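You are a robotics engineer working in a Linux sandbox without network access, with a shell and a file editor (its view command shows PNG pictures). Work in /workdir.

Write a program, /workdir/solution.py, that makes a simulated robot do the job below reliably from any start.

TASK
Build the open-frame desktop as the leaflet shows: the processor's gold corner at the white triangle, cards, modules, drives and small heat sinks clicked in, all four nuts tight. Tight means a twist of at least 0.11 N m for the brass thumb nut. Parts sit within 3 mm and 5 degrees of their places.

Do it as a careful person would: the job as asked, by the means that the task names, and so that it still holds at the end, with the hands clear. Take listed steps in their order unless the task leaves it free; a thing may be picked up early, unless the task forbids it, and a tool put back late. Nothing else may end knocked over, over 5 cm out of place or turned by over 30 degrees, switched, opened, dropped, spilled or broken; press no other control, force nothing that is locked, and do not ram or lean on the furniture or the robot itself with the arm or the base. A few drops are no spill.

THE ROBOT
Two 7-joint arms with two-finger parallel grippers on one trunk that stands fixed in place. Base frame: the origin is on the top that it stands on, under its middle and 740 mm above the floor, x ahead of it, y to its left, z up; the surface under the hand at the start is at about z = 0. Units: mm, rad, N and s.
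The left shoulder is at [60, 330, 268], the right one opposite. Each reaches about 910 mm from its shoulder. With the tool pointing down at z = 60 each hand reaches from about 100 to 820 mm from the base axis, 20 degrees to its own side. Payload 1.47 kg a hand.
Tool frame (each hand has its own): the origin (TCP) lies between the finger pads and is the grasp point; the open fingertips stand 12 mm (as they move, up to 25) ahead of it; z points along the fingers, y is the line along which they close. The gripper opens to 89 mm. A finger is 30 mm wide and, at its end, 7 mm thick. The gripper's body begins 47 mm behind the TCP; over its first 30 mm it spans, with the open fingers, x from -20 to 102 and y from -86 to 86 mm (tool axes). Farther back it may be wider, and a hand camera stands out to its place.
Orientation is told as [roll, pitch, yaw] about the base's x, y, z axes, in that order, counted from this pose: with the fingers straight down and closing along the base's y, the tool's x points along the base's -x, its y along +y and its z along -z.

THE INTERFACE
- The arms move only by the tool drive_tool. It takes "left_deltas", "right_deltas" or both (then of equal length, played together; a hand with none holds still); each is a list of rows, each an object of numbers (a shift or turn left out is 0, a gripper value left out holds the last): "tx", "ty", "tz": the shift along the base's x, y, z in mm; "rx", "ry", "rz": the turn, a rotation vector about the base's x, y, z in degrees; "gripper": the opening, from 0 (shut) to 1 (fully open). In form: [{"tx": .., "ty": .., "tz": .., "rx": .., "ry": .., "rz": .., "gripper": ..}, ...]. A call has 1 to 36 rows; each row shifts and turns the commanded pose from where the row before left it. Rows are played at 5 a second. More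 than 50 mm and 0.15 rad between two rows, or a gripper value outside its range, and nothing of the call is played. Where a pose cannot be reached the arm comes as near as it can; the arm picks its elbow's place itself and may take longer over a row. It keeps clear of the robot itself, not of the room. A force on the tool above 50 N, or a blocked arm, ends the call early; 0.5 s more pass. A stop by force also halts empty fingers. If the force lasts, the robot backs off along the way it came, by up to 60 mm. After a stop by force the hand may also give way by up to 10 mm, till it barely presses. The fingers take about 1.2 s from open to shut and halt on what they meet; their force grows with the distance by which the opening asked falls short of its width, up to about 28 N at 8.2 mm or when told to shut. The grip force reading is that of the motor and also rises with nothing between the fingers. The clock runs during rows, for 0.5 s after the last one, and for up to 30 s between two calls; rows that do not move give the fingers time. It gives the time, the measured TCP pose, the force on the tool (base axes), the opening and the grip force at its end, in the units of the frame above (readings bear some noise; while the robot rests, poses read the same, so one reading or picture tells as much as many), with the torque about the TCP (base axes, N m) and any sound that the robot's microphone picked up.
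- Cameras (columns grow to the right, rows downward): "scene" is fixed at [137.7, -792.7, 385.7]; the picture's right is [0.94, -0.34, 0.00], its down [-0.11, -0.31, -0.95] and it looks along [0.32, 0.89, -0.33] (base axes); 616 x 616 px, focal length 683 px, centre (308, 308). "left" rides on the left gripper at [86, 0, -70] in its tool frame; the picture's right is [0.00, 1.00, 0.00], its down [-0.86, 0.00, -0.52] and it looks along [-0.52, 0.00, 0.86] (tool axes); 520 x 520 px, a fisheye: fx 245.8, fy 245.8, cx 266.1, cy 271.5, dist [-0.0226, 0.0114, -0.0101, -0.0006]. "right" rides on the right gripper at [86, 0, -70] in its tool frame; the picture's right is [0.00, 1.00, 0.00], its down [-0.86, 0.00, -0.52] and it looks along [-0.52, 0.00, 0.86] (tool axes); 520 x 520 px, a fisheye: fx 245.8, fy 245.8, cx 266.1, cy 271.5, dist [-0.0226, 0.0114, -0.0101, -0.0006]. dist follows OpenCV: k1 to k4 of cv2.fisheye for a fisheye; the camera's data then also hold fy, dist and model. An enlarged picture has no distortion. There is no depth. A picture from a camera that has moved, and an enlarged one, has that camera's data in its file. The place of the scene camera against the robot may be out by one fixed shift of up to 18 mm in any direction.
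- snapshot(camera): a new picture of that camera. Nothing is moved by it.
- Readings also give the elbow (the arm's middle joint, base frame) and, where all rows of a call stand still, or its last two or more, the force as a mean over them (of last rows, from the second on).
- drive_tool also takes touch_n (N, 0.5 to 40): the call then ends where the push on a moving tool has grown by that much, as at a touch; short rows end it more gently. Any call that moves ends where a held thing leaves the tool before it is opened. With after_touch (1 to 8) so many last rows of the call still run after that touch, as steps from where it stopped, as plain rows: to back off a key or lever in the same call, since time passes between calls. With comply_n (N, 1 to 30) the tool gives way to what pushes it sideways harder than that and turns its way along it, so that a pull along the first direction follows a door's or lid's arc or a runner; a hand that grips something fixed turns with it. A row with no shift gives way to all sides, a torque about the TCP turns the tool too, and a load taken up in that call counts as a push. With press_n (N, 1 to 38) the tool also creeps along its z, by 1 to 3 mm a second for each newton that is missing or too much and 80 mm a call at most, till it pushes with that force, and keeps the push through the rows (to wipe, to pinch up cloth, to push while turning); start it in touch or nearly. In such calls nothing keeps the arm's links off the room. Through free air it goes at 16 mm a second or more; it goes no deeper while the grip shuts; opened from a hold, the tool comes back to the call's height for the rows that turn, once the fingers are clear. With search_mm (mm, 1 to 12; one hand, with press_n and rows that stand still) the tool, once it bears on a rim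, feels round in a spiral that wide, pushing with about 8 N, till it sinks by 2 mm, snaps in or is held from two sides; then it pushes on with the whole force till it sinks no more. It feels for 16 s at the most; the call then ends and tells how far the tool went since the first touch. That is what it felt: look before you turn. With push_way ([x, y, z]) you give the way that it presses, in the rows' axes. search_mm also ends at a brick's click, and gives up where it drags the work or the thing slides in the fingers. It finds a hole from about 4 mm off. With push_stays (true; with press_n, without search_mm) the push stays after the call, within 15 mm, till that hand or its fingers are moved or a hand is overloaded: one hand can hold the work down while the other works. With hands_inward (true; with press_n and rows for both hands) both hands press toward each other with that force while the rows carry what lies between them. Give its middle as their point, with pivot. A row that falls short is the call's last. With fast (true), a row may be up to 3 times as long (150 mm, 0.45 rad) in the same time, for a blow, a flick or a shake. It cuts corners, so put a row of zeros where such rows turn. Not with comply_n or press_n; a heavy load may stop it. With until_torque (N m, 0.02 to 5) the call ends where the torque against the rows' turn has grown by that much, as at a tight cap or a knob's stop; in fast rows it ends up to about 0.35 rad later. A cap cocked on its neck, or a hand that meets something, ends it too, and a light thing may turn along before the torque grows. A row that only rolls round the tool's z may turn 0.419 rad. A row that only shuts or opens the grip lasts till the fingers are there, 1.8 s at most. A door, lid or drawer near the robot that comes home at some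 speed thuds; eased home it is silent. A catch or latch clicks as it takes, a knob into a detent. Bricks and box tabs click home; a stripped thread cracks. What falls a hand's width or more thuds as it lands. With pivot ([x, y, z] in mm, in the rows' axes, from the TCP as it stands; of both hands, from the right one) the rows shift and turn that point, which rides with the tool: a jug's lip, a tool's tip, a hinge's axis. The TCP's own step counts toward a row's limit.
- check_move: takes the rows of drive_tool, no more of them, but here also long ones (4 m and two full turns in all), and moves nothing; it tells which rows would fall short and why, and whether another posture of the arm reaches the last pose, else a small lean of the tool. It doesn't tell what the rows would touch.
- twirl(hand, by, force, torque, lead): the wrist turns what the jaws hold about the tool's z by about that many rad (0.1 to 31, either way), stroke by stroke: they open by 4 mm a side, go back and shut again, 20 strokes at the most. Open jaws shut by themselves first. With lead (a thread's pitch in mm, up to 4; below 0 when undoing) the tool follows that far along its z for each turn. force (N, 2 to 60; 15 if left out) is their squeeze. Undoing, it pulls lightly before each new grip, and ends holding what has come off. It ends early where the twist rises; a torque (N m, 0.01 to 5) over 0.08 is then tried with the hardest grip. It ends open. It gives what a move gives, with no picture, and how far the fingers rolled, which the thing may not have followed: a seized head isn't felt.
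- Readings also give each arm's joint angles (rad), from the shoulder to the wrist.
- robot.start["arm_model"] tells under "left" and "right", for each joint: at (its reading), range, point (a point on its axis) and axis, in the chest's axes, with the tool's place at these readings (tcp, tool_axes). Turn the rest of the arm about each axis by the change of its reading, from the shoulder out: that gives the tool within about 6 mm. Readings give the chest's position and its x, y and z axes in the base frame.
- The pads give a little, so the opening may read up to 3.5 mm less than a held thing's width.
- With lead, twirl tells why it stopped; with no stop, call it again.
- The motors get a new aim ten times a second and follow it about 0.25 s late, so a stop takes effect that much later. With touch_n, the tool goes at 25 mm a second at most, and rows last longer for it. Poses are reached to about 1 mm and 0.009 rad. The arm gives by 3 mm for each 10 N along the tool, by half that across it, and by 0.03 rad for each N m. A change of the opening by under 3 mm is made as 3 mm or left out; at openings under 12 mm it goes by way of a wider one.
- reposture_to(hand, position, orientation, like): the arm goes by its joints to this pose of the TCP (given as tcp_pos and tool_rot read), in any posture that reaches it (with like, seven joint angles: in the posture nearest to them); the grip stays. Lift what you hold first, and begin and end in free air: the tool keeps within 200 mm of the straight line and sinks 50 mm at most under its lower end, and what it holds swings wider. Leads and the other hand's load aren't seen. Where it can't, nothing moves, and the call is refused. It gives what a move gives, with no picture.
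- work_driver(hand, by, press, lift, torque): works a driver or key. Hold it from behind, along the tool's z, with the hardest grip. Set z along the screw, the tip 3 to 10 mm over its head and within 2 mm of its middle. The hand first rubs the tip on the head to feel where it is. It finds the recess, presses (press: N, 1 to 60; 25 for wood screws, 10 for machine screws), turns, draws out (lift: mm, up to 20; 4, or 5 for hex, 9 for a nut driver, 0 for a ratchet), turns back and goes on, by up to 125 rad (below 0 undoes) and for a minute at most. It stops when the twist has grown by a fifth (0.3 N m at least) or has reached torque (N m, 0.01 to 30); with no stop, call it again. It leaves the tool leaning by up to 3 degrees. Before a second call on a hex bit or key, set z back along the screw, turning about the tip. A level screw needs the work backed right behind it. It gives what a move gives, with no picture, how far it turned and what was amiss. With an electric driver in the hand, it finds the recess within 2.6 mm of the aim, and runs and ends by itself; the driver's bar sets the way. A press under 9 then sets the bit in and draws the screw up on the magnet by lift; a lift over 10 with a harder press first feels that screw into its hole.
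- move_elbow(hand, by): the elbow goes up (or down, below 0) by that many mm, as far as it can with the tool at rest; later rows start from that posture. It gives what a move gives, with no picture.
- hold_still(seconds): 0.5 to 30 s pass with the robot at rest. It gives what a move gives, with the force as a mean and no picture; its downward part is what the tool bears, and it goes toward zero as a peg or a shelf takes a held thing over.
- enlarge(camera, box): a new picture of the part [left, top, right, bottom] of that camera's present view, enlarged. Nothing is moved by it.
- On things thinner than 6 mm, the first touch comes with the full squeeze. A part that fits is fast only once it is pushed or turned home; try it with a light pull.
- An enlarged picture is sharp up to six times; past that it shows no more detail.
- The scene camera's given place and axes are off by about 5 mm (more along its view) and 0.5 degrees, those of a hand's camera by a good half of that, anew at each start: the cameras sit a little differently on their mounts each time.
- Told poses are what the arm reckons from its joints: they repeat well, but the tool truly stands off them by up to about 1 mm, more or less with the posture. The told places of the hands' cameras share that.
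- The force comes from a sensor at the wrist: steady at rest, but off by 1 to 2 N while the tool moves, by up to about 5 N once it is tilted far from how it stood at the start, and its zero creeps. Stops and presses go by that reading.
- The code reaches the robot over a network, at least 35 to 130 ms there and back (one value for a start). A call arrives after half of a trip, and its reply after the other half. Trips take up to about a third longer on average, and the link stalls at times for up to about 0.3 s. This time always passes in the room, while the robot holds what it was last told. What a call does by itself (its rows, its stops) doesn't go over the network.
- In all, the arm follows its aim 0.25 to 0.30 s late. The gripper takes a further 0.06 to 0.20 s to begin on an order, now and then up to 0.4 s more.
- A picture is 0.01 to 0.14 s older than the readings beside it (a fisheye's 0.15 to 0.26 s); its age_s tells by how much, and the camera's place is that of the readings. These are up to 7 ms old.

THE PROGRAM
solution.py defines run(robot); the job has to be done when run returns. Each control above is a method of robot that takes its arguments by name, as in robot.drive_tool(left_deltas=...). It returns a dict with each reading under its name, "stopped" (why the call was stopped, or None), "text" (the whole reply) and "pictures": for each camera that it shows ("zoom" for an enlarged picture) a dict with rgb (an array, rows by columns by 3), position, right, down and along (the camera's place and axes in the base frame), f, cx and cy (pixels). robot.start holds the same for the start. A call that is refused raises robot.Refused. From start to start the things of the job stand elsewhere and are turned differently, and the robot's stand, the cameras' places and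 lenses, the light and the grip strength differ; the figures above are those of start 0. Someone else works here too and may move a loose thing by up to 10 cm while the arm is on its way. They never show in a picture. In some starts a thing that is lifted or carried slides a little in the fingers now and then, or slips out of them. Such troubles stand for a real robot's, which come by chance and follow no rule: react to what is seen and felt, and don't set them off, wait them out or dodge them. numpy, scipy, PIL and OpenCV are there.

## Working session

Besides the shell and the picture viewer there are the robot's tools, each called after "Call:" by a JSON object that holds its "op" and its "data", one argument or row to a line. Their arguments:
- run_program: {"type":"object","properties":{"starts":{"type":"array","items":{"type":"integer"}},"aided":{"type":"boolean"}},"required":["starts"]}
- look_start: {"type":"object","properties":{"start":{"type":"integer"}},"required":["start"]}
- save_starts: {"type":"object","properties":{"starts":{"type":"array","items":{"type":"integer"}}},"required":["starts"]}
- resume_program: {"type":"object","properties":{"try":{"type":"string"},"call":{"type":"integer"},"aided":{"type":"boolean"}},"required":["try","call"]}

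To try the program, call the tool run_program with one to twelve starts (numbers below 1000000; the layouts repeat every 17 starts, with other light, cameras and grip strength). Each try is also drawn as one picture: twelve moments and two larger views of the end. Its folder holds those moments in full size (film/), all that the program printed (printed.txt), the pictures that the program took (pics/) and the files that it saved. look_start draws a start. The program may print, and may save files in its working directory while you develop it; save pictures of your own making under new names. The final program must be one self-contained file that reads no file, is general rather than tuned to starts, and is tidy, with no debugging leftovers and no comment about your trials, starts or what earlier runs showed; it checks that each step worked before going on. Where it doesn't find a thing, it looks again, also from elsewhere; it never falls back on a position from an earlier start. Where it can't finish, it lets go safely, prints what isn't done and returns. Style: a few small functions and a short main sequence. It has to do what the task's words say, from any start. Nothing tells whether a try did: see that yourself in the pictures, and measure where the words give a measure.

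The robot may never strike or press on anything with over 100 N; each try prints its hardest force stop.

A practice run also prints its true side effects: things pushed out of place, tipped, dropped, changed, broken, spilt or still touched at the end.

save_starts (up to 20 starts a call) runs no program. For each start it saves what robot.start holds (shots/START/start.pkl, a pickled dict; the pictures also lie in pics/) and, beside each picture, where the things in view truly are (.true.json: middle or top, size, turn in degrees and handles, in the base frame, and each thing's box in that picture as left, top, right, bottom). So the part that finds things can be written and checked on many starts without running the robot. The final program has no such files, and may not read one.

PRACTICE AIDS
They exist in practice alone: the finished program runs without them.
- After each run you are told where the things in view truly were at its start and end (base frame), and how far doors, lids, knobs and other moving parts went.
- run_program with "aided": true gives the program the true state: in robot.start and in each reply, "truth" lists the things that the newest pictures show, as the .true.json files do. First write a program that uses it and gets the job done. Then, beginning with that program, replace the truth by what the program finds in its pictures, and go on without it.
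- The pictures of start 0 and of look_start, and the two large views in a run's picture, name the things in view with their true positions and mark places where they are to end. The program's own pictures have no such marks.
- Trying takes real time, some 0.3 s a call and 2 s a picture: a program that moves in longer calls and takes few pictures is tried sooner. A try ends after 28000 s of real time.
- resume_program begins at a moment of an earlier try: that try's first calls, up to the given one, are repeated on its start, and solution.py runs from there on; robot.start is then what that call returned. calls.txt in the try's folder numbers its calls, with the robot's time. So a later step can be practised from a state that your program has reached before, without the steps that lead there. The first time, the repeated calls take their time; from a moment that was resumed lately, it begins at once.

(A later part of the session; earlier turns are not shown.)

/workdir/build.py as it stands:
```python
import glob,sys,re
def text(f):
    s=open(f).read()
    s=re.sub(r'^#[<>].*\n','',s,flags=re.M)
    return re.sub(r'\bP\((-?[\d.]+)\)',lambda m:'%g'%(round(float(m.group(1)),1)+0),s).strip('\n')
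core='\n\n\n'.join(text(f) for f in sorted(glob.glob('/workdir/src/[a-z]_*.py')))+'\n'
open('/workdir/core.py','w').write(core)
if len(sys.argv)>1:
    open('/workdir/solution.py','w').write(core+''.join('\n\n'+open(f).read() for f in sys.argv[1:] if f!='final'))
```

```bash
cd /workdir; for s in 77 79 82 85; do echo == $s; python3 lg.py 030_start$s 13 -v | grep -E "INJECT|^search|^choose|SAY|thud" | cut -c1-150 | head -24; done
```

```text
== 77
search coin cell r22 q0.42 at [504.6,-111.0,18.0] up [0.0,0.1,0.99] err  (0.4s)
choose coin cell right [(3.2,[0.0,0.0,38.0],[0.0,0.0,-1.0],2.3)] (0.3s)
choose coin cell right [(4.2,[0.0,0.0,39.0],[0.0,0.0,-1.0],0.0)] (0.0s)
INJECT carry [481.4,17.4,158.1]
  361 t565 drive r 2x{gripper: 0.19} {} -> [482.0,16.7,158.2] F [0.8,0.3,0.2] g 16.9 {'heard': 'thud'}
     TEXT right joints allow a turn about the tool's z of: [2.443,-4.363] | heard: thud
SAY coin cell: the coin cell slipped out of the fingers
search coin cell r22 q0.15 at [462.4,85.1,13.3] up [-0.52,-0.57,-0.64] err  (3.9s)
search coin cell r600 q0.89 at [514.8,20.1,1.5] up [-1.0,-0.01,0.0] err  (5.8s)
search coin cell r22 q0.81 at [514.5,20.2,1.7] up [-1.0,0.0,-0.01] err  (3.5s)
choose coin cell left [(20.0,[-24.0,10.0,4.0],[1.0,0.0,0.0],4.7),(3.2,[0.0,-23.0,27.0],[0.0,0.5,-0.87],10.4)] (2.3s)
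choose coin cell left [(20.4,[-23.0,11.0,4.0],[1.0,-0.02,0.01],0.0),(3.2,[0.0,-23.0,27.0],[0.0,0.5,-0.87],5.7)] (1.2s)
choose coin cell right [(4.2,[0.0,-24.0,27.0],[0.0,0.5,-0.87],0.0)] (0.1s)
SAY coin cell: the coin cell is not home
search coin cell r22 q0.13 at [225.1,250.2,33.8] up [0.02,0.01,1.0] err  (4.3s)
search coin cell r600 q0.83 at [501.5,-107.8,24.3] up [-0.02,-0.35,0.94] err  (7.4s)
search coin cell r22 q0.36 at [512.1,-101.5,11.8] up [-0.61,0.79,0.0] err  (4.3s)
choose coin cell left [(20.0,[-22.0,19.0,10.0],[0.26,-0.97,0.0],4.9)] (0.3s)
SAY coin cell: the coin cell is no longer where it was
search coin cell r22 q0.16 at [504.3,-114.1,14.7] up [-0.73,-0.24,0.64] err  (4.6s)
search coin cell r600 q0.56 at [223.0,250.2,37.5] up [-0.01,0.0,1.0] err  (7.5s)
search coin cell r22 q0.19 at [224.5,250.3,33.0] up [0.02,0.01,1.0] err  (4.5s)
search coin cell r600 q0.39 at [222.5,250.2,37.0] up [-0.01,0.0,1.0] err  (7.2s)
search coin cell r22 q0.18 at [224.2,249.8,34.0] up [0.02,0.0,1.0] err  (4.6s)
== 79
search coin cell r22 q0.46 at [545.2,-111.0,18.1] up [0.0,0.1,0.99] err  (0.4s)
choose coin cell right [(3.2,[0.0,0.0,38.0],[0.0,0.0,-1.0],2.3)] (0.3s)
choose coin cell right [(4.1,[0.0,0.0,39.0],[0.0,0.0,-1.0],0.0)] (0.0s)
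INJECT carry [554.8,-96.1,201.7]
  378 t589 drive r 2x{gripper: 0.19} {} -> [554.7,-96.4,201.4] F [0.8,0.2,-0.3] g 16.7 {'heard': 'thud'}
     TEXT right joints allow a turn about the tool's z of: [2.269,-4.014] | head pan,tilt: [0.236,1.143] | heard: thud
SAY coin cell: the coin cell slipped out of the fingers
search coin cell r22 q0.21 at [546.3,-110.6,17.9] up [-0.01,0.1,0.99] err  (3.5s)
search coin cell r600 q0.91 at [546.0,-109.0,25.5] up [0.06,0.61,0.79] err  (5.0s)
search coin cell r22 q0.38 at [545.2,-111.0,18.1] up [0.0,0.11,0.99] err  (5.6s)
choose coin cell right [(3.2,[0.0,0.0,38.0],[0.0,0.0,-1.0],2.3)] (1.2s)
SAY coin cell: the fingers missed the coin cell
search coin cell r22 q0.32 at [561.0,-86.3,2.1] up [-1.0,0.01,0.0] err  (4.3s)
choose TROUBLE no grip gets the coin cell into its place
SAY coin cell: no grip gets the coin cell into its place
search coin cell r22 q0.28 at [560.8,-86.0,5.1] up [-0.95,-0.23,-0.22] err  (4.3s)
choose coin cell left [(20.0,[-27.0,-1.0,8.0],[0.87,0.25,0.43],4.9),(20.0,[18.0,17.0,0.0],[-0.26,-0.84,0.48],11.1)] (2.2s)
SAY coin cell: the coin cell slipped out of the fingers
search coin cell r22 q0.41 at [570.9,-81.6,1.8] up [-1.0,0.01,0.0] err  (4.5s)
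choose coin cell left [(20.0,[-24.0,-10.0,16.0],[1.0,0.0,0.0],4.5),(3.2,[0.0,23.0,-7.0],[0.0,-0.5,0.87],10.2)] (3.6s)
SAY coin cell: the fingers missed the coin cell
search coin cell r22 q0.34 at [570.9,-82.1,1.5] up [-1.0,0.0,0.01] err  (4.3s)
choose TROUBLE no grip gets the coin cell into its place
SAY coin cell: no grip gets the coin cell into its place
== 82
search coin cell r22 q0.40 at [454.3,-158.6,17.9] up [0.0,0.1,0.99] err  (0.3s)
choose coin cell right [(3.2,[0.0,0.0,38.0],[0.0,0.0,-1.0],2.3)] (0.3s)
choose coin cell right [(4.0,[0.0,0.0,39.0],[0.0,0.0,-1.0],0.0)] (0.0s)
INJECT carry [431.9,-142.9,166.0]
  528 t833 drive r 2x{gripper: 0.19} {} -> [431.8,-142.9,165.8] F [-0.1,-0.9,-0.5] g 16.7 {'heard': 'thud'}
     TEXT right joints allow a turn about the tool's z of: [2.618,-3.665] | head pan,tilt: [0.08,1.11] | heard: thud
SAY coin cell: the coin cell slipped out of the fingers
search coin cell r22 q0.23 at [414.5,-138.7,9.1] up [-0.38,0.31,-0.87] err  (4.9s)
search coin cell r600 q0.68 at [453.4,-161.4,17.6] up [-0.06,0.38,0.92] err  (8.0s)
search coin cell r22 q0.45 at [457.7,-154.3,18.1] up [0.0,-0.2,0.98] err  (4.4s)
choose coin cell right [(3.2,[0.0,0.0,38.0],[0.0,0.0,-1.0],2.8)] (1.3s)
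SAY coin cell: the fingers missed the coin cell
search coin cell r22 q0.18 at [459.8,-149.3,17.0] up [0.59,-0.07,0.8] err  (4.4s)
search coin cell r600 q0.47 at [213.2,434.1,17.9] up [0.43,-0.21,0.88] err  (7.5s)
search coin cell r22 q0.47 at [235.7,446.4,23.1] up [-0.48,0.34,0.81] err  (4.4s)
choose coin cell right [(3.2,[0.0,14.0,34.0],[0.0,-0.5,-0.87],3.5)] (1.1s)
SAY coin cell: the fingers missed the coin cell
search coin cell r22 q0.27 at [233.4,448.2,23.2] up [-0.4,0.91,-0.15] err  (4.2s)
choose coin cell left [(3.2,[0.0,27.0,-6.0],[0.0,-0.87,0.5],4.0)] (0.8s)
SAY coin cell: the fingers missed the coin cell
search coin cell r22 q0.22 at [218.5,435.2,21.7] up [-0.36,0.9,0.25] err  (4.2s)
search coin cell r600 q0.45 at [216.3,436.2,19.8] up [-0.3,0.06,0.95] err  (7.8s)
search coin cell r22 q0.39 at [215.2,434.6,19.7] up [-0.4,-0.59,-0.7] err  (4.5s)
choose coin cell right [(3.2,[0.0,-26.0,-4.0],[0.0,0.71,0.71],4.0)] (0.6s)
== 85
search coin cell r22 q0.37 at [522.7,-160.5,18.0] up [0.0,0.1,0.99] err  (0.3s)
choose coin cell left [(3.2,[0.0,0.0,38.0],[0.0,0.0,-1.0],2.2)] (0.3s)
choose coin cell left [(4.1,[0.0,0.0,39.0],[0.0,0.0,-1.0],0.0)] (0.0s)
INJECT carry [514.2,-162.3,118.5]
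SAY coin cell: the coin cell slipped out of the fingers
search coin cell r22 q0.20 at [528.0,-161.8,23.0] up [-0.51,0.38,0.77] err  (3.4s)
search coin cell r600 q0.59 at [324.2,507.7,38.0] up [-0.36,0.62,-0.69] err  (5.8s)
search coin cell r22 q0.47 at [339.3,507.5,19.2] up [-0.49,-0.14,0.86] err  (5.7s)
choose coin cell left [(3.2,[0.0,0.0,38.0],[0.0,0.0,-1.0],3.2)] (0.5s)
SAY coin cell: the fingers missed the coin cell
search coin cell r22 q0.24 at [329.8,506.3,20.0] up [-0.41,0.19,-0.89] err  (4.4s)
search coin cell r600 q0.43 at [523.3,-159.9,18.6] up [0.0,0.11,0.99] err  (7.0s)
search coin cell r22 q0.32 at [522.9,-159.8,18.2] up [-0.01,0.1,0.99] err  (4.5s)
search coin cell r600 q0.55 at [397.5,509.4,10.5] up [-1.0,-0.01,-0.01] err  (7.4s)
search coin cell r22 q0.46 at [385.1,521.6,18.5] up [-0.49,0.76,0.43] err  (4.3s)
choose coin cell left [(3.2,[0.0,17.0,33.0],[0.0,-0.87,-0.5],3.9)] (0.7s)
SAY coin cell: the fingers missed the coin cell
search coin cell r22 q0.23 at [396.9,522.0,11.5] up [-0.56,0.74,-0.36] err  (4.3s)
search coin cell r600 q0.47 at [535.0,306.1,12.5] up [0.07,-0.19,0.98] err  (7.3s)
search coin cell r22 q0.31 at [536.1,303.3,14.8] up [0.0,0.2,0.98] err  (4.4s)
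search coin cell r600 q0.41 at [316.6,510.6,54.2] up [0.33,-0.18,0.93] err  (7.7s)
search coin cell r22 q0.46 at [336.5,506.9,22.4] up [-0.41,-0.71,-0.57] err  (4.3s)
choose coin cell left [(3.2,[0.0,-24.0,-4.0],[0.0,0.87,0.5],3.3)] (0.7s)
SAY coin cell: the fingers missed the coin cell
```

```bash
cd /workdir && python3 lg.py 030_start82 15 -v | grep -vE "HEIGHT|BEAR|1x\{t" | cut -c1-170 | head -24; grep -E "fit take" runs/030_start82/dev.txt runs/030_start85/dev.txt runs/030_start79/dev.txt runs/030_start77/dev.txt | awk '{print $1,$4,$5}' | sed 's/runs.030_start//;s/.dev.txt//' | paste -sd' '
```

```text
## 030_start82
 15 graphics card
STATE 15 call 239 real 610 cpu 137
search graphics card r22 q0.26 at [291.5,390.7,51.6] up [-0.01,0.09,1.0] err  (7.8s)
choose graphics card left [(15.4,[7.0,2.0,59.0],[0.0,-0.26,-0.97],1.1)] (0.1s)
  248 t396 drive l 1x{gripper: 0.26} {} -> [234.9,291.8,198.0] F [0.0,-0.1,1.6] g 23.2 
  fit take #251 q0.25 d [-0.09,0.1,0.05] [0.0,0.0,0.0] f356 err 
  252 t401 drive l 2x{tx: -3.47,ty: -0.07,tz: -19.66,rx: 0.01,rz: -0.04} {} -> [285.6,388.3,118.1] F [-0.4,-0.1,0.6] g 23.2 
  253 t404 drive l 12x{tx: -7.62,ty: -0.35,tz: -44.35} {touch_n: 5} -> [279.2,389.0,73.5] F [-0.5,-0.1,0.5] g 23.2 
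  254 t405 drive l 1x{gripper: 0.0} {} -> [279.1,388.9,73.5] F [-0.5,-0.2,0.6] g 15.2 
  255 t406 drive l 5x{tx: 0.97,ty: 0.66,tz: 22.1,rx: 0.09,ry: -0.15,rz: 0.16} {touch_n: 14.5} -> [279.9,389.0,95.6] F [-0.4,-0.2,-1.2] g 15.2 
  256 t408 drive l 3x{tz: 38.0} {} -> [279.7,388.7,133.4] F [-0.6,-0.4,-1.6] g 15.2 
  fit check_hold #258 q0.14 d [0.0,-0.23,-1.8] [0.0,-0.6,-0.2] f221 err 
choose graphics card left [(16.2,[7.0,1.0,57.0],[0.0,-0.25,-0.97],0.0)] (0.0s)
  fit check_hold #263 q0.13 d [-0.11,-0.1,-0.44] [0.0,0.0,0.1] f222 err 
  fit check_frame #265 q0.29 d [-1.11,0.17,-0.32] [0.0,-0.1,-0.3] f602 err 
  266 t422 drive l 7x{tx: -0.69,ty: -0.14,tz: -32.79,rx: 0.03,ry: -0.05,rz: 0.06} {touch_n: 4} -> [366.3,201.2,96.4] F [-0.7,-0.4,-0.8] g 15.2 
  fit check_hold #268 q0.17 d [-0.36,-0.22,0.39] [0.0,0.4,-0.1] f223 err 
  fit check_frame #270 q0.14 d [-0.97,0.05,0.08] [0.1,-0.1,-0.1] f490 err 
  271 t427 drive l 3x{tx: -0.42,ty: -0.21,tz: -4.34,ry: 0.21,rz: -0.22} {touch_n: 4} -> [366.4,201.2,92.4] F [-0.6,-0.5,-1.0] g 15.2 
SHOVE graphics card 5.9
  272 t428 drive l 2x{tx: 0.11,ty: -5.95,tz: 0.03} {} -> [367.0,195.3,92.6] F [-0.6,-0.1,-0.9] g 15.2 
  274 t432 drive l 8x{tz: -17.17} {touch_n: 4} -> [366.9,195.4,79.2] F [-0.6,-0.5,0.0] g 15.2 {'stopped': ' touch'}
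  279 t436 drive l 2x{tx: 2.54,ty: -1.84,tz: 11.13,rx: 0.27,ry: 0.23,rz: 0.04} {} -> [367.5,194.7,78.8] F [-1.0,-0.2,1.0] g 15.2 
82: #104 q0.55 82: #164 q0.34 82: #180 q0.47 82: #251 q0.25 82: #385 q0.55 82: #401 q0.52 82: #463 q0.49 82: #521 q0.53 82: #606 q0.75 82: #691 q0.82 82: #713 q0.63 82: #795 q0.69 82: #875 q0.26 82: #894 q0.47 82: #916 q0.61 85: #106 q0.64 85: #170 q0.47 85: #189 q0.38 85: #263 q0.76 85: #343 q0.47 85: #400 q0.78 85: #485 q0.87 85: #623 q0.59 85: #759 q0.89 85: #836 q0.64 85: #916 q0.58 85: #937 q0.69 79: #101 q0.60 79: #145 q0.47 79: #163 q0.46 79: #179 q0.29 79: #256 q0.65 79: #335 q0.47 79: #371 q0.58 79: #461 q0.90 79: #494 q0.29 79: #520 q0.51 79: #559 q0.56 79: #596 q0.53 77: #99 q0.51 77: #216 q0.73 77: #300 q0.49 77: #354 q0.60 77: #437 q0.59 77: #458 q0.39 77: #674 q0.00
```

```bash
cd /workdir && rm -rf src_031 && cp -r src src_031 && python3 build.py final && python3 -c "import solution" && grep -c "" solution.py && grep -n -E "devlog|open\(|pickle" solution.py
```

```text
2249
```

Call:
{"op": "run_program", "data": {
  "starts": [92,93,94,95,96,97,98,99,100,101,102,103]
}}

```text
start 92: the program ran to its end; ended at 2910 s after 1507 calls; force stops 0; side effects: none; picture: runs/031_start92/film.png
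truly, at the start (base frame, mm): computer frame middle [328.0, 122.0, 40.0], turned -86.0 degrees; processor middle [365.0, -185.0, 20.0], turned -82.0 degrees; processor cooler middle [268.0, -265.0, 13.0], turned -93.0 degrees; cooler fan middle [48.0, -107.0, 8.0], turned 56.0 degrees; network card middle [267.0, 553.0, 12.0], turned 70.0 degrees; graphics card middle [406.0, 443.0, 11.0], turned -25.0 degrees; memory stick middle [295.0, 409.0, 26.0], turned -90.0 degrees; memory stick middle [295.0, 365.0, 26.0], turned -90.0 degrees; teal disk drive middle [467.0, -303.0, 61.0], turned -82.0 degrees; orange disk drive middle [423.0, -310.0, 61.0], turned -82.0 degrees; purple disk drive middle [378.0, -316.0, 61.0], turned -82.0 degrees; power module middle [550.0, -180.0, 7.0], turned 15.0 degrees; flash module middle [441.0, -184.0, 30.0], turned -82.0 degrees; coin cell middle [433.0, -140.0, 18.0], turned -82.0 degrees; chipset heat sink middle [122.0, -262.0, 7.0], turned -95.0 degrees; regulator heat sink middle [240.0, -344.0, 8.0], turned 104.0 degrees
truly, at the end (base frame, mm): computer frame middle [343.0, 130.0, 40.0], turned -86.0 degrees; processor middle [368.0, 135.0, 28.0], turned -86.0 degrees; processor cooler middle [368.0, 134.0, 43.0], turned -86.0 degrees; cooler fan middle [368.0, 135.0, 64.0], turned -176.0 degrees; network card middle [394.0, 290.0, 60.0], turned -86.0 degrees; graphics card middle [379.0, 245.0, 60.0], turned -86.0 degrees; memory stick middle [363.0, 198.0, 42.0], turned -86.0 degrees; memory stick middle [372.0, 72.0, 42.0], turned -86.0 degrees; teal disk drive middle [367.0, 1.0, 71.0], turned 94.0 degrees; orange disk drive middle [322.0, -2.0, 71.0], turned -86.0 degrees; purple disk drive middle [412.0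, 4.0, 71.0], turned 94.0 degrees; power module middle [259.0, 68.0, 45.0], turned -86.0 degrees; flash module middle [250.0, 202.0, 46.0], turned -86.0 degrees; coin cell middle [245.0, 266.0, 35.0], turned -86.0 degrees; chipset heat sink middle [255.0, 128.0, 29.0], turned -86.0 degrees; regulator heat sink middle [423.0, 139.0, 33.0], turned -86.0 degrees
chipset heat sink: the chipset heat sink has moved in the fingers
chipset heat sink: the chipset heat sink is not home
network card: the network card has missed its slot
network card: the network card is not home
The desktop is built.

start 93: the program ran to its end; ended at 2697 s after 1342 calls; force stops 0; side effects: none; picture: runs/031_start93/film.png
truly, at the start (base frame, mm): computer frame middle [376.0, 218.0, 40.0], turned -93.0 degrees; processor middle [505.0, -57.0, 20.0], turned -101.0 degrees; processor cooler middle [129.0, -163.0, 13.0], turned -44.0 degrees; cooler fan middle [136.0, 76.0, 8.0], turned 162.0 degrees; network card middle [138.0, 582.0, 13.0], turned 118.0 degrees; graphics card middle [239.0, 561.0, 44.0], turned -62.0 degrees; memory stick middle [262.0, 520.0, 26.0], turned -62.0 degrees; memory stick middle [283.0, 481.0, 26.0], turned -62.0 degrees; teal disk drive middle [563.0, -203.0, 61.0], turned -101.0 degrees; orange disk drive middle [519.0, -194.0, 61.0], turned -101.0 degrees; purple disk drive middle [474.0, -186.0, 61.0], turned -101.0 degrees; power module middle [563.0, -125.0, 29.0], turned -101.0 degrees; flash module middle [577.0, -82.0, 30.0], turned -101.0 degrees; chipset heat sink middle [397.0, -201.0, 7.0], turned 23.0 degrees; regulator heat sink middle [268.0, -181.0, 8.0], turned 108.0 degrees; brass thumb nut middle [127.0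, -10.0, 6.0], turned -107.0 degrees
truly, at the end (base frame, mm): computer frame middle [376.0, 217.0, 40.0], turned -93.0 degrees; processor middle [401.0, 219.0, 28.0], turned -94.0 degrees; processor cooler middle [401.0, 219.0, 43.0], turned -94.0 degrees; cooler fan middle [401.0, 219.0, 64.0], turned 176.0 degrees; network card middle [446.0, 370.0, 60.0], turned -93.0 degrees; graphics card middle [426.0, 327.0, 60.0], turned -93.0 degrees; memory stick middle [405.0, 282.0, 42.0], turned -93.0 degrees; memory stick middle [397.0, 156.0, 42.0], turned -93.0 degrees; teal disk drive middle [383.0, 86.0, 71.0], turned -94.0 degrees; orange disk drive middle [339.0, 88.0, 71.0], turned -93.0 degrees; purple disk drive middle [428.0, 83.0, 71.0], turned -93.0 degrees; power module middle [285.0, 167.0, 46.0], turned -93.0 degrees; flash module middle [292.0, 300.0, 46.0], turned -94.0 degrees; chipset heat sink middle [288.0, 226.0, 29.0], turned 87.0 degrees; regulator heat sink middle [456.0, 216.0, 33.0], turned -93.0 degrees; brass thumb nut middle [427.0, 243.0, 77.0], turned -166.0 degrees
orange disk drive: the orange disk drive has moved in the fingers
The desktop is built.

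start 94: the program ran to its end; ended at 2801 s after 1479 calls; force stops 0; side effects: none; picture: runs/031_start94/film.png
truly, at the start (base frame, mm): computer frame middle [329.0, 121.0, 40.0], turned -83.0 degrees; processor middle [430.0, -145.0, 20.0], turned -90.0 degrees; processor cooler middle [114.0, -135.0, 13.0], turned 9.0 degrees; cooler fan middle [239.0, -125.0, 8.0], turned -82.0 degrees; network card middle [386.0, 515.0, 19.0], turned -55.0 degrees; graphics card middle [383.0, 450.0, 44.0], turned -88.0 degrees; memory stick middle [387.0, 402.0, 26.0], turned -87.0 degrees; memory stick middle [389.0, 359.0, 26.0], turned -87.0 degrees; teal disk drive middle [515.0, -277.0, 61.0], turned -90.0 degrees; orange disk drive middle [470.0, -277.0, 61.0], turned -90.0 degrees; purple disk drive middle [425.0, -277.0, 61.0], turned -90.0 degrees; power module middle [589.0, -184.0, 7.0], turned 4.0 degrees; flash module middle [505.0, -155.0, 30.0], turned -90.0 degrees; coin cell middle [504.0, -110.0, 18.0], turned -90.0 degrees; chipset heat sink middle [251.0, -304.0, 7.0], turned -73.0 degrees; regulator heat sink middle [316.0, -333.0, 8.0], turned 78.0 degrees
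truly, at the end (base frame, mm): computer frame middle [329.0, 121.0, 40.0], turned -83.0 degrees; processor middle [354.0, 127.0, 28.0], turned -83.0 degrees; processor cooler middle [354.0, 127.0, 43.0], turned 97.0 degrees; cooler fan middle [354.0, 126.0, 64.0], turned 7.0 degrees; network card middle [371.0, 283.0, 60.0], turned -83.0 degrees; graphics card middle [359.0, 238.0, 60.0], turned -83.0 degrees; memory stick middle [346.0, 190.0, 42.0], turned -83.0 degrees; memory stick middle [362.0, 65.0, 42.0], turned -83.0 degrees; teal disk drive middle [360.0, -7.0, 71.0], turned -83.0 degrees; orange disk drive middle [316.0, -13.0, 71.0], turned -83.0 degrees; purple disk drive middle [405.0, -2.0, 71.0], turned -83.0 degrees; power module middle [248.0, 55.0, 45.0], turned 97.0 degrees; flash module middle [232.0, 187.0, 46.0], turned -84.0 degrees; coin cell middle [224.0, 251.0, 34.0], turned -83.0 degrees; chipset heat sink middle [242.0, 114.0, 29.0], turned 7.0 degrees; regulator heat sink middle [408.0, 134.0, 33.0], turned -83.0 degrees
power module: the fingers missed the power module
graphics card: the graphics card has missed its slot
graphics card: the graphics card is not home
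The desktop is built.

start 95: the program ran to its end; ended at 3994 s after 1987 calls; force stops 0; side effects: none; picture: runs/031_start95/film.png
truly, at the start (base frame, mm): computer frame middle [299.0, 92.0, 40.0], turned -3.0 degrees; processor middle [426.0, -243.0, 20.0], turned -87.0 degrees; processor cooler middle [338.0, -158.0, 13.0], turned -78.0 degrees; cooler fan middle [470.0, -129.0, 8.0], turned -90.0 degrees; network card middle [427.0, 446.0, 44.0], turned -90.0 degrees; graphics card middle [412.0, 399.0, 44.0], turned -90.0 degrees; memory stick middle [413.0, 351.0, 26.0], turned -90.0 degrees; memory stick middle [413.0, 307.0, 26.0], turned -90.0 degrees; teal disk drive middle [518.0, -370.0, 61.0], turned -87.0 degrees; orange disk drive middle [473.0, -373.0, 61.0], turned -87.0 degrees; purple disk drive middle [428.0, -375.0, 61.0], turned -87.0 degrees; power module middle [499.0, -294.0, 29.0], turned -87.0 degrees; flash module middle [501.0, -249.0, 30.0], turned -87.0 degrees; coin cell middle [498.0, -204.0, 18.0], turned -87.0 degrees; chipset heat sink middle [186.0, -388.0, 7.0], turned -4.0 degrees; regulator heat sink middle [309.0, -335.0, 11.0], turned -63.0 degrees
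truly, at the end (base frame, mm): computer frame middle [297.0, 94.0, 40.0], turned -3.0 degrees; processor middle [295.0, 120.0, 28.0], turned -3.0 degrees; processor cooler middle [296.0, 119.0, 43.0], turned -3.0 degrees; cooler fan middle [295.0, 119.0, 64.0], turned -3.0 degrees; network card middle [427.0, 444.0, 44.0], turned -90.0 degrees; graphics card middle [411.0, 397.0, 44.0], turned -90.0 degrees; memory stick middle [333.0, -358.0, 3.0], turned -79.0 degrees; memory stick middle [358.0, 116.0, 42.0], turned 177.0 degrees; teal disk drive middle [518.0, -370.0, 61.0], turned -87.0 degrees; orange disk drive middle [473.0, -373.0, 61.0], turned -87.0 degrees; purple disk drive middle [428.0, -375.0, 61.0], turned -87.0 degrees; power module middle [499.0, -294.0, 29.0], turned -87.0 degrees; flash module middle [501.0, -249.0, 30.0], turned -87.0 degrees; coin cell middle [498.0, -204.0, 18.0], turned -87.0 degrees; chipset heat sink middle [289.0, 6.0, 29.0], turned 87.0 degrees; regulator heat sink middle [298.0, 174.0, 33.0], turned -3.0 degrees
processor: the processor slipped out of the fingers
processor: the processor slipped out of the fingers
chipset heat sink: the chipset heat sink is not home
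memory stick: the memory stick slipped out of the fingers
memory stick: the memory stick has missed its slot
memory stick: the memory stick has missed its slot
memory stick: no grip gets the memory stick into its place
memory stick: no grip gets the memory stick into its place
memory stick: no grip gets the memory stick into its place
memory stick: no grip gets the memory stick into its place
memory stick: no grip gets the memory stick into its place
memory stick: no grip gets the memory stick into its place
memory stick: no grip gets the memory stick into its place
Not done: memory stick, power module, flash module, coin cell, network card, graphics card, orange disk drive, teal disk drive, purple disk drive

start 96: the program ran to its end; ended at 1489 s after 731 calls; force stops 0; side effects: none; picture: runs/031_start96/film.png
truly, at the start (base frame, mm): computer frame middle [304.0, 192.0, 40.0], turned -87.0 degrees; processor middle [462.0, -116.0, 20.0], turned -111.0 degrees; processor cooler middle [96.0, -193.0, 13.0], turned 101.0 degrees; cooler fan middle [288.0, -96.0, 8.0], turned -54.0 degrees; network card middle [354.0, 571.0, 13.0], turned 22.0 degrees; graphics card middle [260.0, 520.0, 44.0], turned -95.0 degrees; memory stick middle [258.0, 473.0, 26.0], turned -95.0 degrees; memory stick middle [254.0, 429.0, 26.0], turned -95.0 degrees; teal disk drive middle [495.0, -270.0, 61.0], turned -111.0 degrees; orange disk drive middle [453.0, -254.0, 61.0], turned -111.0 degrees; purple disk drive middle [411.0, -237.0, 61.0], turned -111.0 degrees; power module middle [508.0, -192.0, 29.0], turned -111.0 degrees; flash module middle [529.0, -152.0, 30.0], turned -111.0 degrees; chipset heat sink middle [136.0, -268.0, 7.0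], turned -62.0 degrees; regulator heat sink middle [323.0, -267.0, 11.0], turned -71.0 degrees; brass thumb nut middle [167.0, -76.0, 6.0], turned -91.0 degrees
truly, at the end (base frame, mm): computer frame middle [304.0, 192.0, 40.0], turned -87.0 degrees; processor middle [329.0, 196.0, 28.0], turned -87.0 degrees; processor cooler middle [329.0, 196.0, 43.0], turned 93.0 degrees; cooler fan middle [328.0, 196.0, 64.0], turned 3.0 degrees; network card middle [354.0, 571.0, 13.0], turned 22.0 degrees; graphics card middle [260.0, 520.0, 44.0], turned -95.0 degrees; memory stick middle [258.0, 473.0, 26.0], turned -95.0 degrees; memory stick middle [254.0, 429.0, 26.0], turned -95.0 degrees; teal disk drive middle [495.0, -270.0, 61.0], turned -111.0 degrees; orange disk drive middle [453.0, -254.0, 61.0], turned -111.0 degrees; purple disk drive middle [411.0, -237.0, 61.0], turned -111.0 degrees; power module middle [508.0, -192.0, 29.0], turned -111.0 degrees; flash module middle [529.0, -152.0, 30.0], turned -111.0 degrees; chipset heat sink middle [216.0, 192.0, 29.0], turned -87.0 degrees; regulator heat sink middle [383.0, 199.0, 33.0], turned 93.0 degrees; brass thumb nut middle [167.0, -76.0, 6.0], turned -91.0 degrees
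thumb nut: the fingers missed the thumb nut
thumb nut: no grip gets the thumb nut into its place
thumb nut: no grip gets the thumb nut into its place
thumb nut: no grip gets the thumb nut into its place
thumb nut: no grip gets the thumb nut into its place
thumb nut: no grip gets the thumb nut into its place
thumb nut: no grip gets the thumb nut into its place
thumb nut: no grip gets the thumb nut into its place
thumb nut: no grip gets the thumb nut into its place
thumb nut: no grip gets the thumb nut into its place
thumb nut: no grip gets the thumb nut into its place
thumb nut: no grip gets the thumb nut into its place
thumb nut: no grip gets the thumb nut into its place
thumb nut: no grip gets the thumb nut into its place
thumb nut: no grip gets the thumb nut into its place
thumb nut: no grip gets the thumb nut into its place
thumb nut: no grip gets the thumb nut into its place
thumb nut: no grip gets the thumb nut into its place
thumb nut: no grip gets the thumb nut into its place
thumb nut: no grip gets the thumb nut into its place
thumb nut: no grip gets the thumb nut into its place
thumb nut: no grip gets the thumb nut into its place
thumb nut: no grip gets the thumb nut into its place
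thumb nut: no grip gets the thumb nut into its place
thumb nut: no grip gets the thumb nut into its place
thumb nut: no grip gets the thumb nut into its place
thumb nut: no grip gets the thumb nut into its place
thumb nut: no grip gets the thumb nut into its place
thumb nut: no grip gets the thumb nut into its place
thumb nut: no grip gets the thumb nut into its place
thumb nut: no grip gets the thumb nut into its place
thumb nut: no grip gets the thumb nut into its place
thumb nut: no grip gets the thumb nut into its place
thumb nut: no grip gets the thumb nut into its place
thumb nut: no grip gets the thumb nut into its place
thumb nut: no grip gets the thumb nut into its place
Not done: thumb nut, thumb nut, memory stick, memory stick, power module, flash module, coin cell, network card, graphics card, orange disk drive, teal disk drive, purple disk drive

start 97: the program ran to its end; ended at 5521 s after 3002 calls; force stops 1, the hardest at 50 N; side effects: none; picture: runs/031_start97/film.png
truly, at the start (base frame, mm): computer frame middle [292.0, 115.0, 40.0], turned 10.0 degrees; processor middle [437.0, -163.0, 20.0], turned -94.0 degrees; processor cooler middle [598.0, -244.0, 13.0], turned 3.0 degrees; cooler fan middle [293.0, -227.0, 8.0], turned 85.0 degrees; network card middle [527.0, 491.0, 8.0], turned -72.0 degrees; graphics card middle [252.0, 418.0, 44.0], turned -97.0 degrees; memory stick middle [248.0, 371.0, 26.0], turned -97.0 degrees; memory stick middle [243.0, 327.0, 26.0], turned -97.0 degrees; teal disk drive middle [513.0, -300.0, 61.0], turned -94.0 degrees; orange disk drive middle [468.0, -297.0, 61.0], turned -94.0 degrees; purple disk drive middle [424.0, -295.0, 61.0], turned -94.0 degrees; power module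 middle [503.0, -222.0, 29.0], turned -94.0 degrees; flash module middle [511.0, -178.0, 30.0], turned -94.0 degrees; chipset heat sink middle [146.0, -277.0, 7.0], turned -148.0 degrees; regulator heat sink middle [364.0, -256.0, 11.0], turned -74.0 degrees; brass thumb nut middle [209.0, -69.0, 6.0], turned -179.0 degrees
truly, at the end (base frame, mm): computer frame middle [292.0, 116.0, 40.0], turned 10.0 degrees; processor middle [285.0, 140.0, 28.0], turned 10.0 degrees; processor cooler middle [284.0, 139.0, 43.0], turned 10.0 degrees; cooler fan middle [285.0, 140.0, 64.0], turned 100.0 degrees; network card middle [128.0, 150.0, 60.0], turned 10.0 degrees; graphics card middle [174.0, 140.0, 60.0], turned 10.0 degrees; memory stick middle [223.0, 129.0, 42.0], turned -170.0 degrees; memory stick middle [347.0, 151.0, 42.0], turned 10.0 degrees; teal disk drive middle [418.0, 153.0, 71.0], turned 10.0 degrees; orange disk drive middle [426.0, 109.0, 71.0], turned 10.0 degrees; purple disk drive middle [227.0, -114.0, 53.0], turned 133.0 degrees; power module middle [362.0, 39.0, 45.0], turned -170.0 degrees; flash module middle [230.0, 16.0, 46.0], turned -170.0 degrees; chipset heat sink middle [303.0, 28.0, 29.0], turned 100.0 degrees; regulator heat sink middle [275.0, 194.0, 33.0], turned 10.0 degrees; brass thumb nut middle [256.0, 160.0, 77.0], turned -180.0 degrees
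thumb nut: the fingers missed the thumb nut
memory stick: the memory stick is not home
network card: the network card has missed its slot
network card: the network card has missed its slot
purple disk drive: the purple disk drive does not go in
purple disk drive: the purple disk drive does not go in
purple disk drive: the purple disk drive was not found
purple disk drive: the purple disk drive was not found
purple disk drive: the purple disk drive is no longer where it was
purple disk drive: the purple disk drive was not found
purple disk drive: the purple disk drive was not found
purple disk drive: no grip gets the purple disk drive into its place
purple disk drive: the purple disk drive was not found
Not done: purple disk drive

start 98: the program ran to its end; ended at 3400 s after 1770 calls; force stops 0; side effects: none; picture: runs/031_start98/film.png
truly, at the start (base frame, mm): computer frame middle [310.0, 138.0, 40.0], turned 86.0 degrees; processor middle [451.0, -178.0, 20.0], turned -78.0 degrees; processor cooler middle [176.0, -115.0, 13.0], turned 41.0 degrees; cooler fan middle [330.0, -200.0, 8.0], turned -95.0 degrees; network card middle [393.0, 555.0, 11.0], turned 90.0 degrees; graphics card middle [343.0, 457.0, 44.0], turned -90.0 degrees; memory stick middle [345.0, 409.0, 26.0], turned -90.0 degrees; memory stick middle [345.0, 365.0, 26.0], turned -90.0 degrees; teal disk drive middle [561.0, -290.0, 61.0], turned -78.0 degrees; orange disk drive middle [517.0, -299.0, 61.0], turned -78.0 degrees; purple disk drive middle [473.0, -308.0, 61.0], turned -78.0 degrees; power module middle [579.0, -197.0, 9.0], turned 12.0 degrees; flash module middle [526.0, -173.0, 30.0], turned -78.0 degrees; coin cell middle [516.0, -129.0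, 18.0], turned -78.0 degrees; chipset heat sink middle [152.0, -294.0, 7.0], turned -36.0 degrees; regulator heat sink middle [217.0, -319.0, 8.0], turned 96.0 degrees
truly, at the end (base frame, mm): computer frame middle [308.0, 139.0, 40.0], turned 87.0 degrees; processor middle [283.0, 138.0, 28.0], turned 87.0 degrees; processor cooler middle [282.0, 138.0, 43.0], turned 87.0 degrees; cooler fan middle [282.0, 138.0, 64.0], turned -3.0 degrees; network card middle [236.0, -10.0, 61.0], turned 86.0 degrees; graphics card middle [258.0, 30.0, 60.0], turned 87.0 degrees; memory stick middle [279.0, 75.0, 42.0], turned -93.0 degrees; memory stick middle [286.0, 201.0, 42.0], turned -94.0 degrees; teal disk drive middle [300.0, 271.0, 71.0], turned 87.0 degrees; orange disk drive middle [345.0, 268.0, 71.0], turned 87.0 degrees; purple disk drive middle [255.0, 274.0, 71.0], turned -93.0 degrees; power module middle [399.0, 190.0, 45.0], turned -93.0 degrees; flash module middle [391.0, 56.0, 46.0], turned -94.0 degrees; coin cell middle [387.0, -7.0, 34.0], turned -93.0 degrees; chipset heat sink middle [395.0, 130.0, 29.0], turned 87.0 degrees; regulator heat sink middle [228.0, 141.0, 33.0], turned 87.0 degrees
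chipset heat sink: the fingers missed the chipset heat sink
power module: the power module does not go in
power module: the power module does not go in
network card: the network card is not home
network card: the network card is not home
The desktop is built.

start 99: the program ran to its end; ended at 3057 s after 1535 calls; force stops 0; side effects: none; picture: runs/031_start99/film.png
truly, at the start (base frame, mm): computer frame middle [338.0, 96.0, 40.0], turned -91.0 degrees; processor middle [380.0, -195.0, 20.0], turned -90.0 degrees; processor cooler middle [107.0, 20.0, 13.0], turned -168.0 degrees; cooler fan middle [157.0, -201.0, 8.0], turned -57.0 degrees; network card middle [367.0, 457.0, 12.0], turned 1.0 degrees; graphics card middle [274.0, 408.0, 44.0], turned -89.0 degrees; memory stick middle [277.0, 360.0, 26.0], turned -89.0 degrees; memory stick middle [278.0, 316.0, 26.0], turned -89.0 degrees; teal disk drive middle [465.0, -327.0, 61.0], turned -90.0 degrees; orange disk drive middle [420.0, -327.0, 61.0], turned -90.0 degrees; purple disk drive middle [375.0, -327.0, 61.0], turned -90.0 degrees; power module middle [540.0, -201.0, 7.0], turned 141.0 degrees; flash module middle [455.0, -205.0, 30.0], turned -90.0 degrees; coin cell middle [454.0, -160.0, 18.0], turned -90.0 degrees; chipset heat sink middle [191.0, -323.0, 7.0], turned -119.0 degrees; regulator heat sink middle [287.0, -362.0, 8.0], turned -59.0 degrees
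truly, at the end (base frame, mm): computer frame middle [338.0, 96.0, 40.0], turned -91.0 degrees; processor middle [363.0, 99.0, 28.0], turned -91.0 degrees; processor cooler middle [362.0, 98.0, 43.0], turned -91.0 degrees; cooler fan middle [363.0, 98.0, 64.0], turned -1.0 degrees; network card middle [401.0, 251.0, 60.0], turned -91.0 degrees; graphics card middle [383.0, 207.0, 60.0], turned -91.0 degrees; memory stick middle [364.0, 162.0, 42.0], turned -91.0 degrees; memory stick middle [362.0, 36.0, 42.0], turned -91.0 degrees; teal disk drive middle [351.0, -35.0, 71.0], turned -91.0 degrees; orange disk drive middle [306.0, -34.0, 71.0], turned 89.0 degrees; purple disk drive middle [396.0, -36.0, 71.0], turned 89.0 degrees; power module middle [249.0, 41.0, 46.0], turned 90.0 degrees; flash module middle [251.0, 175.0, 46.0], turned -92.0 degrees; coin cell middle [251.0, 239.0, 34.0], turned -91.0 degrees; chipset heat sink middle [250.0, 101.0, 29.0], turned 179.0 degrees; regulator heat sink middle [418.0, 98.0, 33.0], turned -91.0 degrees
memory stick: the memory stick has moved in the fingers
network card: the network card has missed its slot
network card: the network card is not home
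network card: the network card does not go in
network card: the network card does not go in
The desktop is built.

start 100: the program ran to its end; ended at 5274 s after 2674 calls; force stops 0; side effects: none; picture: runs/031_start100/film.png
truly, at the start (base frame, mm): computer frame middle [370.0, 135.0, 40.0], turned -88.0 degrees; processor middle [483.0, -163.0, 20.0], turned -95.0 degrees; processor cooler middle [317.0, -106.0, 13.0], turned 41.0 degrees; cooler fan middle [171.0, -306.0, 8.0], turned -108.0 degrees; network card middle [398.0, 512.0, 40.0], turned 178.0 degrees; graphics card middle [463.0, 464.0, 11.0], turned -5.0 degrees; memory stick middle [337.0, 413.0, 26.0], turned -95.0 degrees; memory stick middle [333.0, 369.0, 26.0], turned -95.0 degrees; teal disk drive middle [556.0, -302.0, 61.0], turned -95.0 degrees; orange disk drive middle [511.0, -298.0, 61.0], turned -95.0 degrees; purple disk drive middle [466.0, -294.0, 61.0], turned -95.0 degrees; power module middle [548.0, -224.0, 29.0], turned -95.0 degrees; flash module middle [557.0, -180.0, 30.0], turned -95.0 degrees; coin cell middle [560.0, -135.0, 18.0], turned -95.0 degrees; chipset heat sink middle [276.0, -308.0, 7.0], turned 75.0 degrees; regulator heat sink middle [354.0, -294.0, 8.0], turned -61.0 degrees
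truly, at the end (base frame, mm): computer frame middle [370.0, 135.0, 40.0], turned -88.0 degrees; processor middle [395.0, 138.0, 28.0], turned -88.0 degrees; processor cooler middle [395.0, 138.0, 43.0], turned 91.0 degrees; cooler fan middle [395.0, 138.0, 64.0], turned -88.0 degrees; network card middle [398.0, 511.0, 40.0], turned 178.0 degrees; graphics card middle [410.0, 248.0, 60.0], turned -88.0 degrees; memory stick middle [393.0, 201.0, 42.0], turned -88.0 degrees; memory stick middle [397.0, 76.0, 42.0], turned -88.0 degrees; teal disk drive middle [556.0, -302.0, 61.0], turned -95.0 degrees; orange disk drive middle [511.0, -297.0, 61.0], turned -95.0 degrees; purple disk drive middle [466.0, -293.0, 61.0], turned -95.0 degrees; power module middle [284.0, 76.0, 45.0], turned -88.0 degrees; flash module middle [280.0, 210.0, 46.0], turned -89.0 degrees; coin cell middle [277.0, 274.0, 34.0], turned -88.0 degrees; chipset heat sink middle [282.0, 136.0, 29.0], turned 92.0 degrees; regulator heat sink middle [450.0, 140.0, 33.0], turned 92.0 degrees
chipset heat sink: the chipset heat sink slipped out of the fingers
cooler fan: the cooler fan is not home
network card: the fingers missed the network card
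network card: the network card was not found
network card: no grip gets the network card into its place
network card: the network card was not found
network card: the network card was not found
network card: the network card was not found
network card: the network card was not found
network card: the network card was not found
network card: the network card was not found
Not done: network card, orange disk drive, teal disk drive, purple disk drive

start 101: the program ran to its end; ended at 2527 s after 1280 calls; force stops 0; side effects: none; picture: runs/031_start101/film.png
truly, at the start (base frame, mm): computer frame middle [386.0, 144.0, 40.0], turned -90.0 degrees; processor middle [445.0, -160.0, 20.0], turned -92.0 degrees; processor cooler middle [313.0, -99.0, 13.0], turned 176.0 degrees; cooler fan middle [317.0, -205.0, 8.0], turned -65.0 degrees; network card middle [362.0, 547.0, 8.0], turned -57.0 degrees; graphics card middle [526.0, 479.0, 8.0], turned -117.0 degrees; memory stick middle [345.0, 409.0, 26.0], turned -90.0 degrees; memory stick middle [345.0, 365.0, 26.0], turned -90.0 degrees; teal disk drive middle [525.0, -295.0, 61.0], turned -92.0 degrees; orange disk drive middle [480.0, -293.0, 61.0], turned -92.0 degrees; purple disk drive middle [435.0, -292.0, 61.0], turned -92.0 degrees; power module middle [513.0, -218.0, 29.0], turned -92.0 degrees; flash module middle [519.0, -173.0, 30.0], turned -92.0 degrees; chipset heat sink middle [213.0, -175.0, 7.0], turned -137.0 degrees; regulator heat sink middle [271.0, -341.0, 8.0], turned 124.0 degrees; brass thumb nut middle [90.0, 8.0, 6.0], turned 3.0 degrees
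truly, at the end (base frame, mm): computer frame middle [387.0, 144.0, 40.0], turned -90.0 degrees; processor middle [412.0, 147.0, 28.0], turned -90.0 degrees; processor cooler middle [412.0, 147.0, 43.0], turned -90.0 degrees; cooler fan middle [412.0, 146.0, 64.0], turned 0.0 degrees; network card middle [448.0, 300.0, 60.0], turned -90.0 degrees; graphics card middle [430.0, 256.0, 60.0], turned -90.0 degrees; memory stick middle [412.0, 210.0, 42.0], turned -90.0 degrees; memory stick middle [412.0, 84.0, 42.0], turned -90.0 degrees; teal disk drive middle [402.0, 13.0, 71.0], turned 90.0 degrees; orange disk drive middle [357.0, 13.0, 71.0], turned -90.0 degrees; purple disk drive middle [447.0, 13.0, 71.0], turned -90.0 degrees; power module middle [299.0, 88.0, 45.0], turned -90.0 degrees; flash module middle [299.0, 222.0, 46.0], turned -91.0 degrees; chipset heat sink middle [299.0, 148.0, 29.0], turned -90.0 degrees; regulator heat sink middle [467.0, 147.0, 33.0], turned -90.0 degrees; brass thumb nut middle [387.0, 172.0, 77.0], turned -53.0 degrees
regulator heat sink: the fingers missed the regulator heat sink
The desktop is built.

start 102: the program ran to its end; ended at 5549 s after 2971 calls; force stops 0; side effects: none; picture: runs/031_start102/film.png
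truly, at the start (base frame, mm): computer frame middle [381.0, 117.0, 40.0], turned -89.0 degrees; processor middle [445.0, -188.0, 20.0], turned -96.0 degrees; processor cooler middle [129.0, 39.0, 13.0], turned -136.0 degrees; cooler fan middle [125.0, -197.0, 8.0], turned -49.0 degrees; network card middle [368.0, 556.0, 11.0], turned 95.0 degrees; graphics card middle [343.0, 457.0, 44.0], turned -90.0 degrees; memory stick middle [345.0, 409.0, 26.0], turned -90.0 degrees; memory stick middle [345.0, 365.0, 26.0], turned -90.0 degrees; teal disk drive middle [516.0, -328.0, 61.0], turned -96.0 degrees; orange disk drive middle [472.0, -323.0, 61.0], turned -96.0 degrees; purple disk drive middle [427.0, -319.0, 61.0], turned -96.0 degrees; power module middle [561.0, -247.0, 11.0], turned -26.0 degrees; flash module middle [519.0, -205.0, 30.0], turned -96.0 degrees; coin cell middle [522.0, -161.0, 18.0], turned -96.0 degrees; chipset heat sink middle [302.0, -256.0, 7.0], turned -180.0 degrees; regulator heat sink middle [346.0, -322.0, 8.0], turned -111.0 degrees
truly, at the end (base frame, mm): computer frame middle [380.0, 117.0, 40.0], turned -89.0 degrees; processor middle [405.0, 120.0, 28.0], turned -89.0 degrees; processor cooler middle [406.0, 119.0, 43.0], turned -89.0 degrees; cooler fan middle [405.0, 119.0, 64.0], turned -89.0 degrees; network card middle [363.0, 558.0, 11.0], turned 94.0 degrees; graphics card middle [328.0, 459.0, 44.0], turned -91.0 degrees; memory stick middle [404.0, 183.0, 42.0], turned -89.0 degrees; memory stick middle [406.0, 57.0, 42.0], turned -89.0 degrees; teal disk drive middle [516.0, -327.0, 61.0], turned -96.0 degrees; orange disk drive middle [471.0, -323.0, 61.0], turned -96.0 degrees; purple disk drive middle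 [426.0, -319.0, 61.0], turned -96.0 degrees; power module middle [314.0, -240.0, 21.0], turned 170.0 degrees; flash module middle [291.0, 193.0, 46.0], turned -89.0 degrees; coin cell middle [291.0, 257.0, 36.0], turned -89.0 degrees; chipset heat sink middle [292.0, 119.0, 29.0], turned -89.0 degrees; regulator heat sink middle [460.0, 121.0, 33.0], turned -89.0 degrees
power module: the power module does not go in
power module: the power module does not go in
power module: the fingers missed the power module
power module: the fingers missed the power module
power module: the fingers missed the power module
power module: the fingers missed the power module
power module: the fingers missed the power module
power module: no grip gets the power module into its place
power module: the power module was not found
coin cell: the coin cell slipped out of the fingers
coin cell: the fingers missed the coin cell
coin cell: the fingers missed the coin cell
coin cell: no grip gets the coin cell into its place
coin cell: the coin cell is out of reach
coin cell: no grip gets the coin cell into its place
coin cell: the fingers missed the coin cell
coin cell: the fingers missed the coin cell
coin cell: the fingers missed the coin cell
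Not done: power module, coin cell, network card, graphics card, orange disk drive, teal disk drive, purple disk drive

start 103: the program ran to its end; ended at 3043 s after 1518 calls; force stops 0; side effects: none; picture: runs/031_start103/film.png
truly, at the start (base frame, mm): computer frame middle [380.0, 247.0, 40.0], turned -90.0 degrees; processor middle [441.0, -79.0, 20.0], turned -87.0 degrees; processor cooler middle [247.0, -5.0, 13.0], turned 91.0 degrees; cooler fan middle [91.0, -208.0, 8.0], turned 38.0 degrees; network card middle [381.0, 667.0, 8.0], turned 173.0 degrees; graphics card middle [478.0, 550.0, 8.0], turned 98.0 degrees; memory stick middle [345.0, 509.0, 26.0], turned -90.0 degrees; memory stick middle [345.0, 465.0, 26.0], turned -90.0 degrees; teal disk drive middle [534.0, -206.0, 61.0], turned -87.0 degrees; orange disk drive middle [489.0, -209.0, 61.0], turned -87.0 degrees; purple disk drive middle [444.0, -211.0, 61.0], turned -87.0 degrees; power module middle [515.0, -130.0, 29.0], turned -87.0 degrees; flash module middle [517.0, -85.0, 30.0], turned -87.0 degrees; coin cell middle [513.0, -40.0, 18.0], turned -87.0 degrees; chipset heat sink middle [285.0, -138.0, 7.0], turned -155.0 degrees; regulator heat sink middle [234.0, -248.0, 8.0], turned 177.0 degrees
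truly, at the end (base frame, mm): computer frame middle [379.0, 247.0, 40.0], turned -90.0 degrees; processor middle [405.0, 249.0, 28.0], turned -90.0 degrees; processor cooler middle [405.0, 250.0, 43.0], turned 90.0 degrees; cooler fan middle [404.0, 249.0, 64.0], turned -90.0 degrees; network card middle [441.0, 403.0, 60.0], turned -90.0 degrees; graphics card middle [423.0, 359.0, 60.0], turned -90.0 degrees; memory stick middle [404.0, 313.0, 42.0], turned -90.0 degrees; memory stick middle [404.0, 187.0, 42.0], turned -90.0 degrees; teal disk drive middle [395.0, 116.0, 71.0], turned -90.0 degrees; orange disk drive middle [350.0, 116.0, 71.0], turned -90.0 degrees; purple disk drive middle [440.0, 116.0, 71.0], turned -90.0 degrees; power module middle [291.0, 191.0, 45.0], turned -90.0 degrees; flash module middle [291.0, 325.0, 46.0], turned -91.0 degrees; coin cell middle [291.0, 389.0, 34.0], turned -90.0 degrees; chipset heat sink middle [291.0, 251.0, 29.0], turned -90.0 degrees; regulator heat sink middle [459.0, 250.0, 33.0], turned -90.0 degrees
thumb nut: the thumb nut slipped out of the fingers
thumb nut: the thumb nut slipped out of the fingers
memory stick: the memory stick has missed its slot
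The desktop is built.
```

```bash
cd /workdir && ls runs/031_start95 && ls runs/031_start95/pics | wc -l && ls runs/031_start95/pics | head -8 && sed -n '100,112p' runs/031_start95/calls.txt | cut -c1-400 && cat runs/031_start95/printed.txt | head
```

```text
calls.txt
film
film.png
pics
printed.txt
solution.py
878
000_left.json
000_left.png
000_right.json
000_right.png
000_scene.json
000_scene.png
005_zoom.json
005_zoom.png
100 190.0 s hold_still
101 190.1 s enlarge
102 193.1 s drive_tool
103 194.4 s reposture_to
104 195.5 s hold_still
105 195.5 s enlarge
106 196.8 s drive_tool
107 199.7 s drive_tool
108 200.7 s drive_tool
109 201.8 s drive_tool
110 202.6 s drive_tool
111 204.2 s drive_tool
112 205.8 s drive_tool
processor: the processor slipped out of the fingers
processor: the processor slipped out of the fingers
chipset heat sink: the chipset heat sink is not home
memory stick: the memory stick slipped out of the fingers
memory stick: the memory stick has missed its slot
memory stick: the memory stick has missed its slot
memory stick: no grip gets the memory stick into its place
memory stick: no grip gets the memory stick into its place
memory stick: no grip gets the memory stick into its place
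memory stick: no grip gets the memory stick into its place
```

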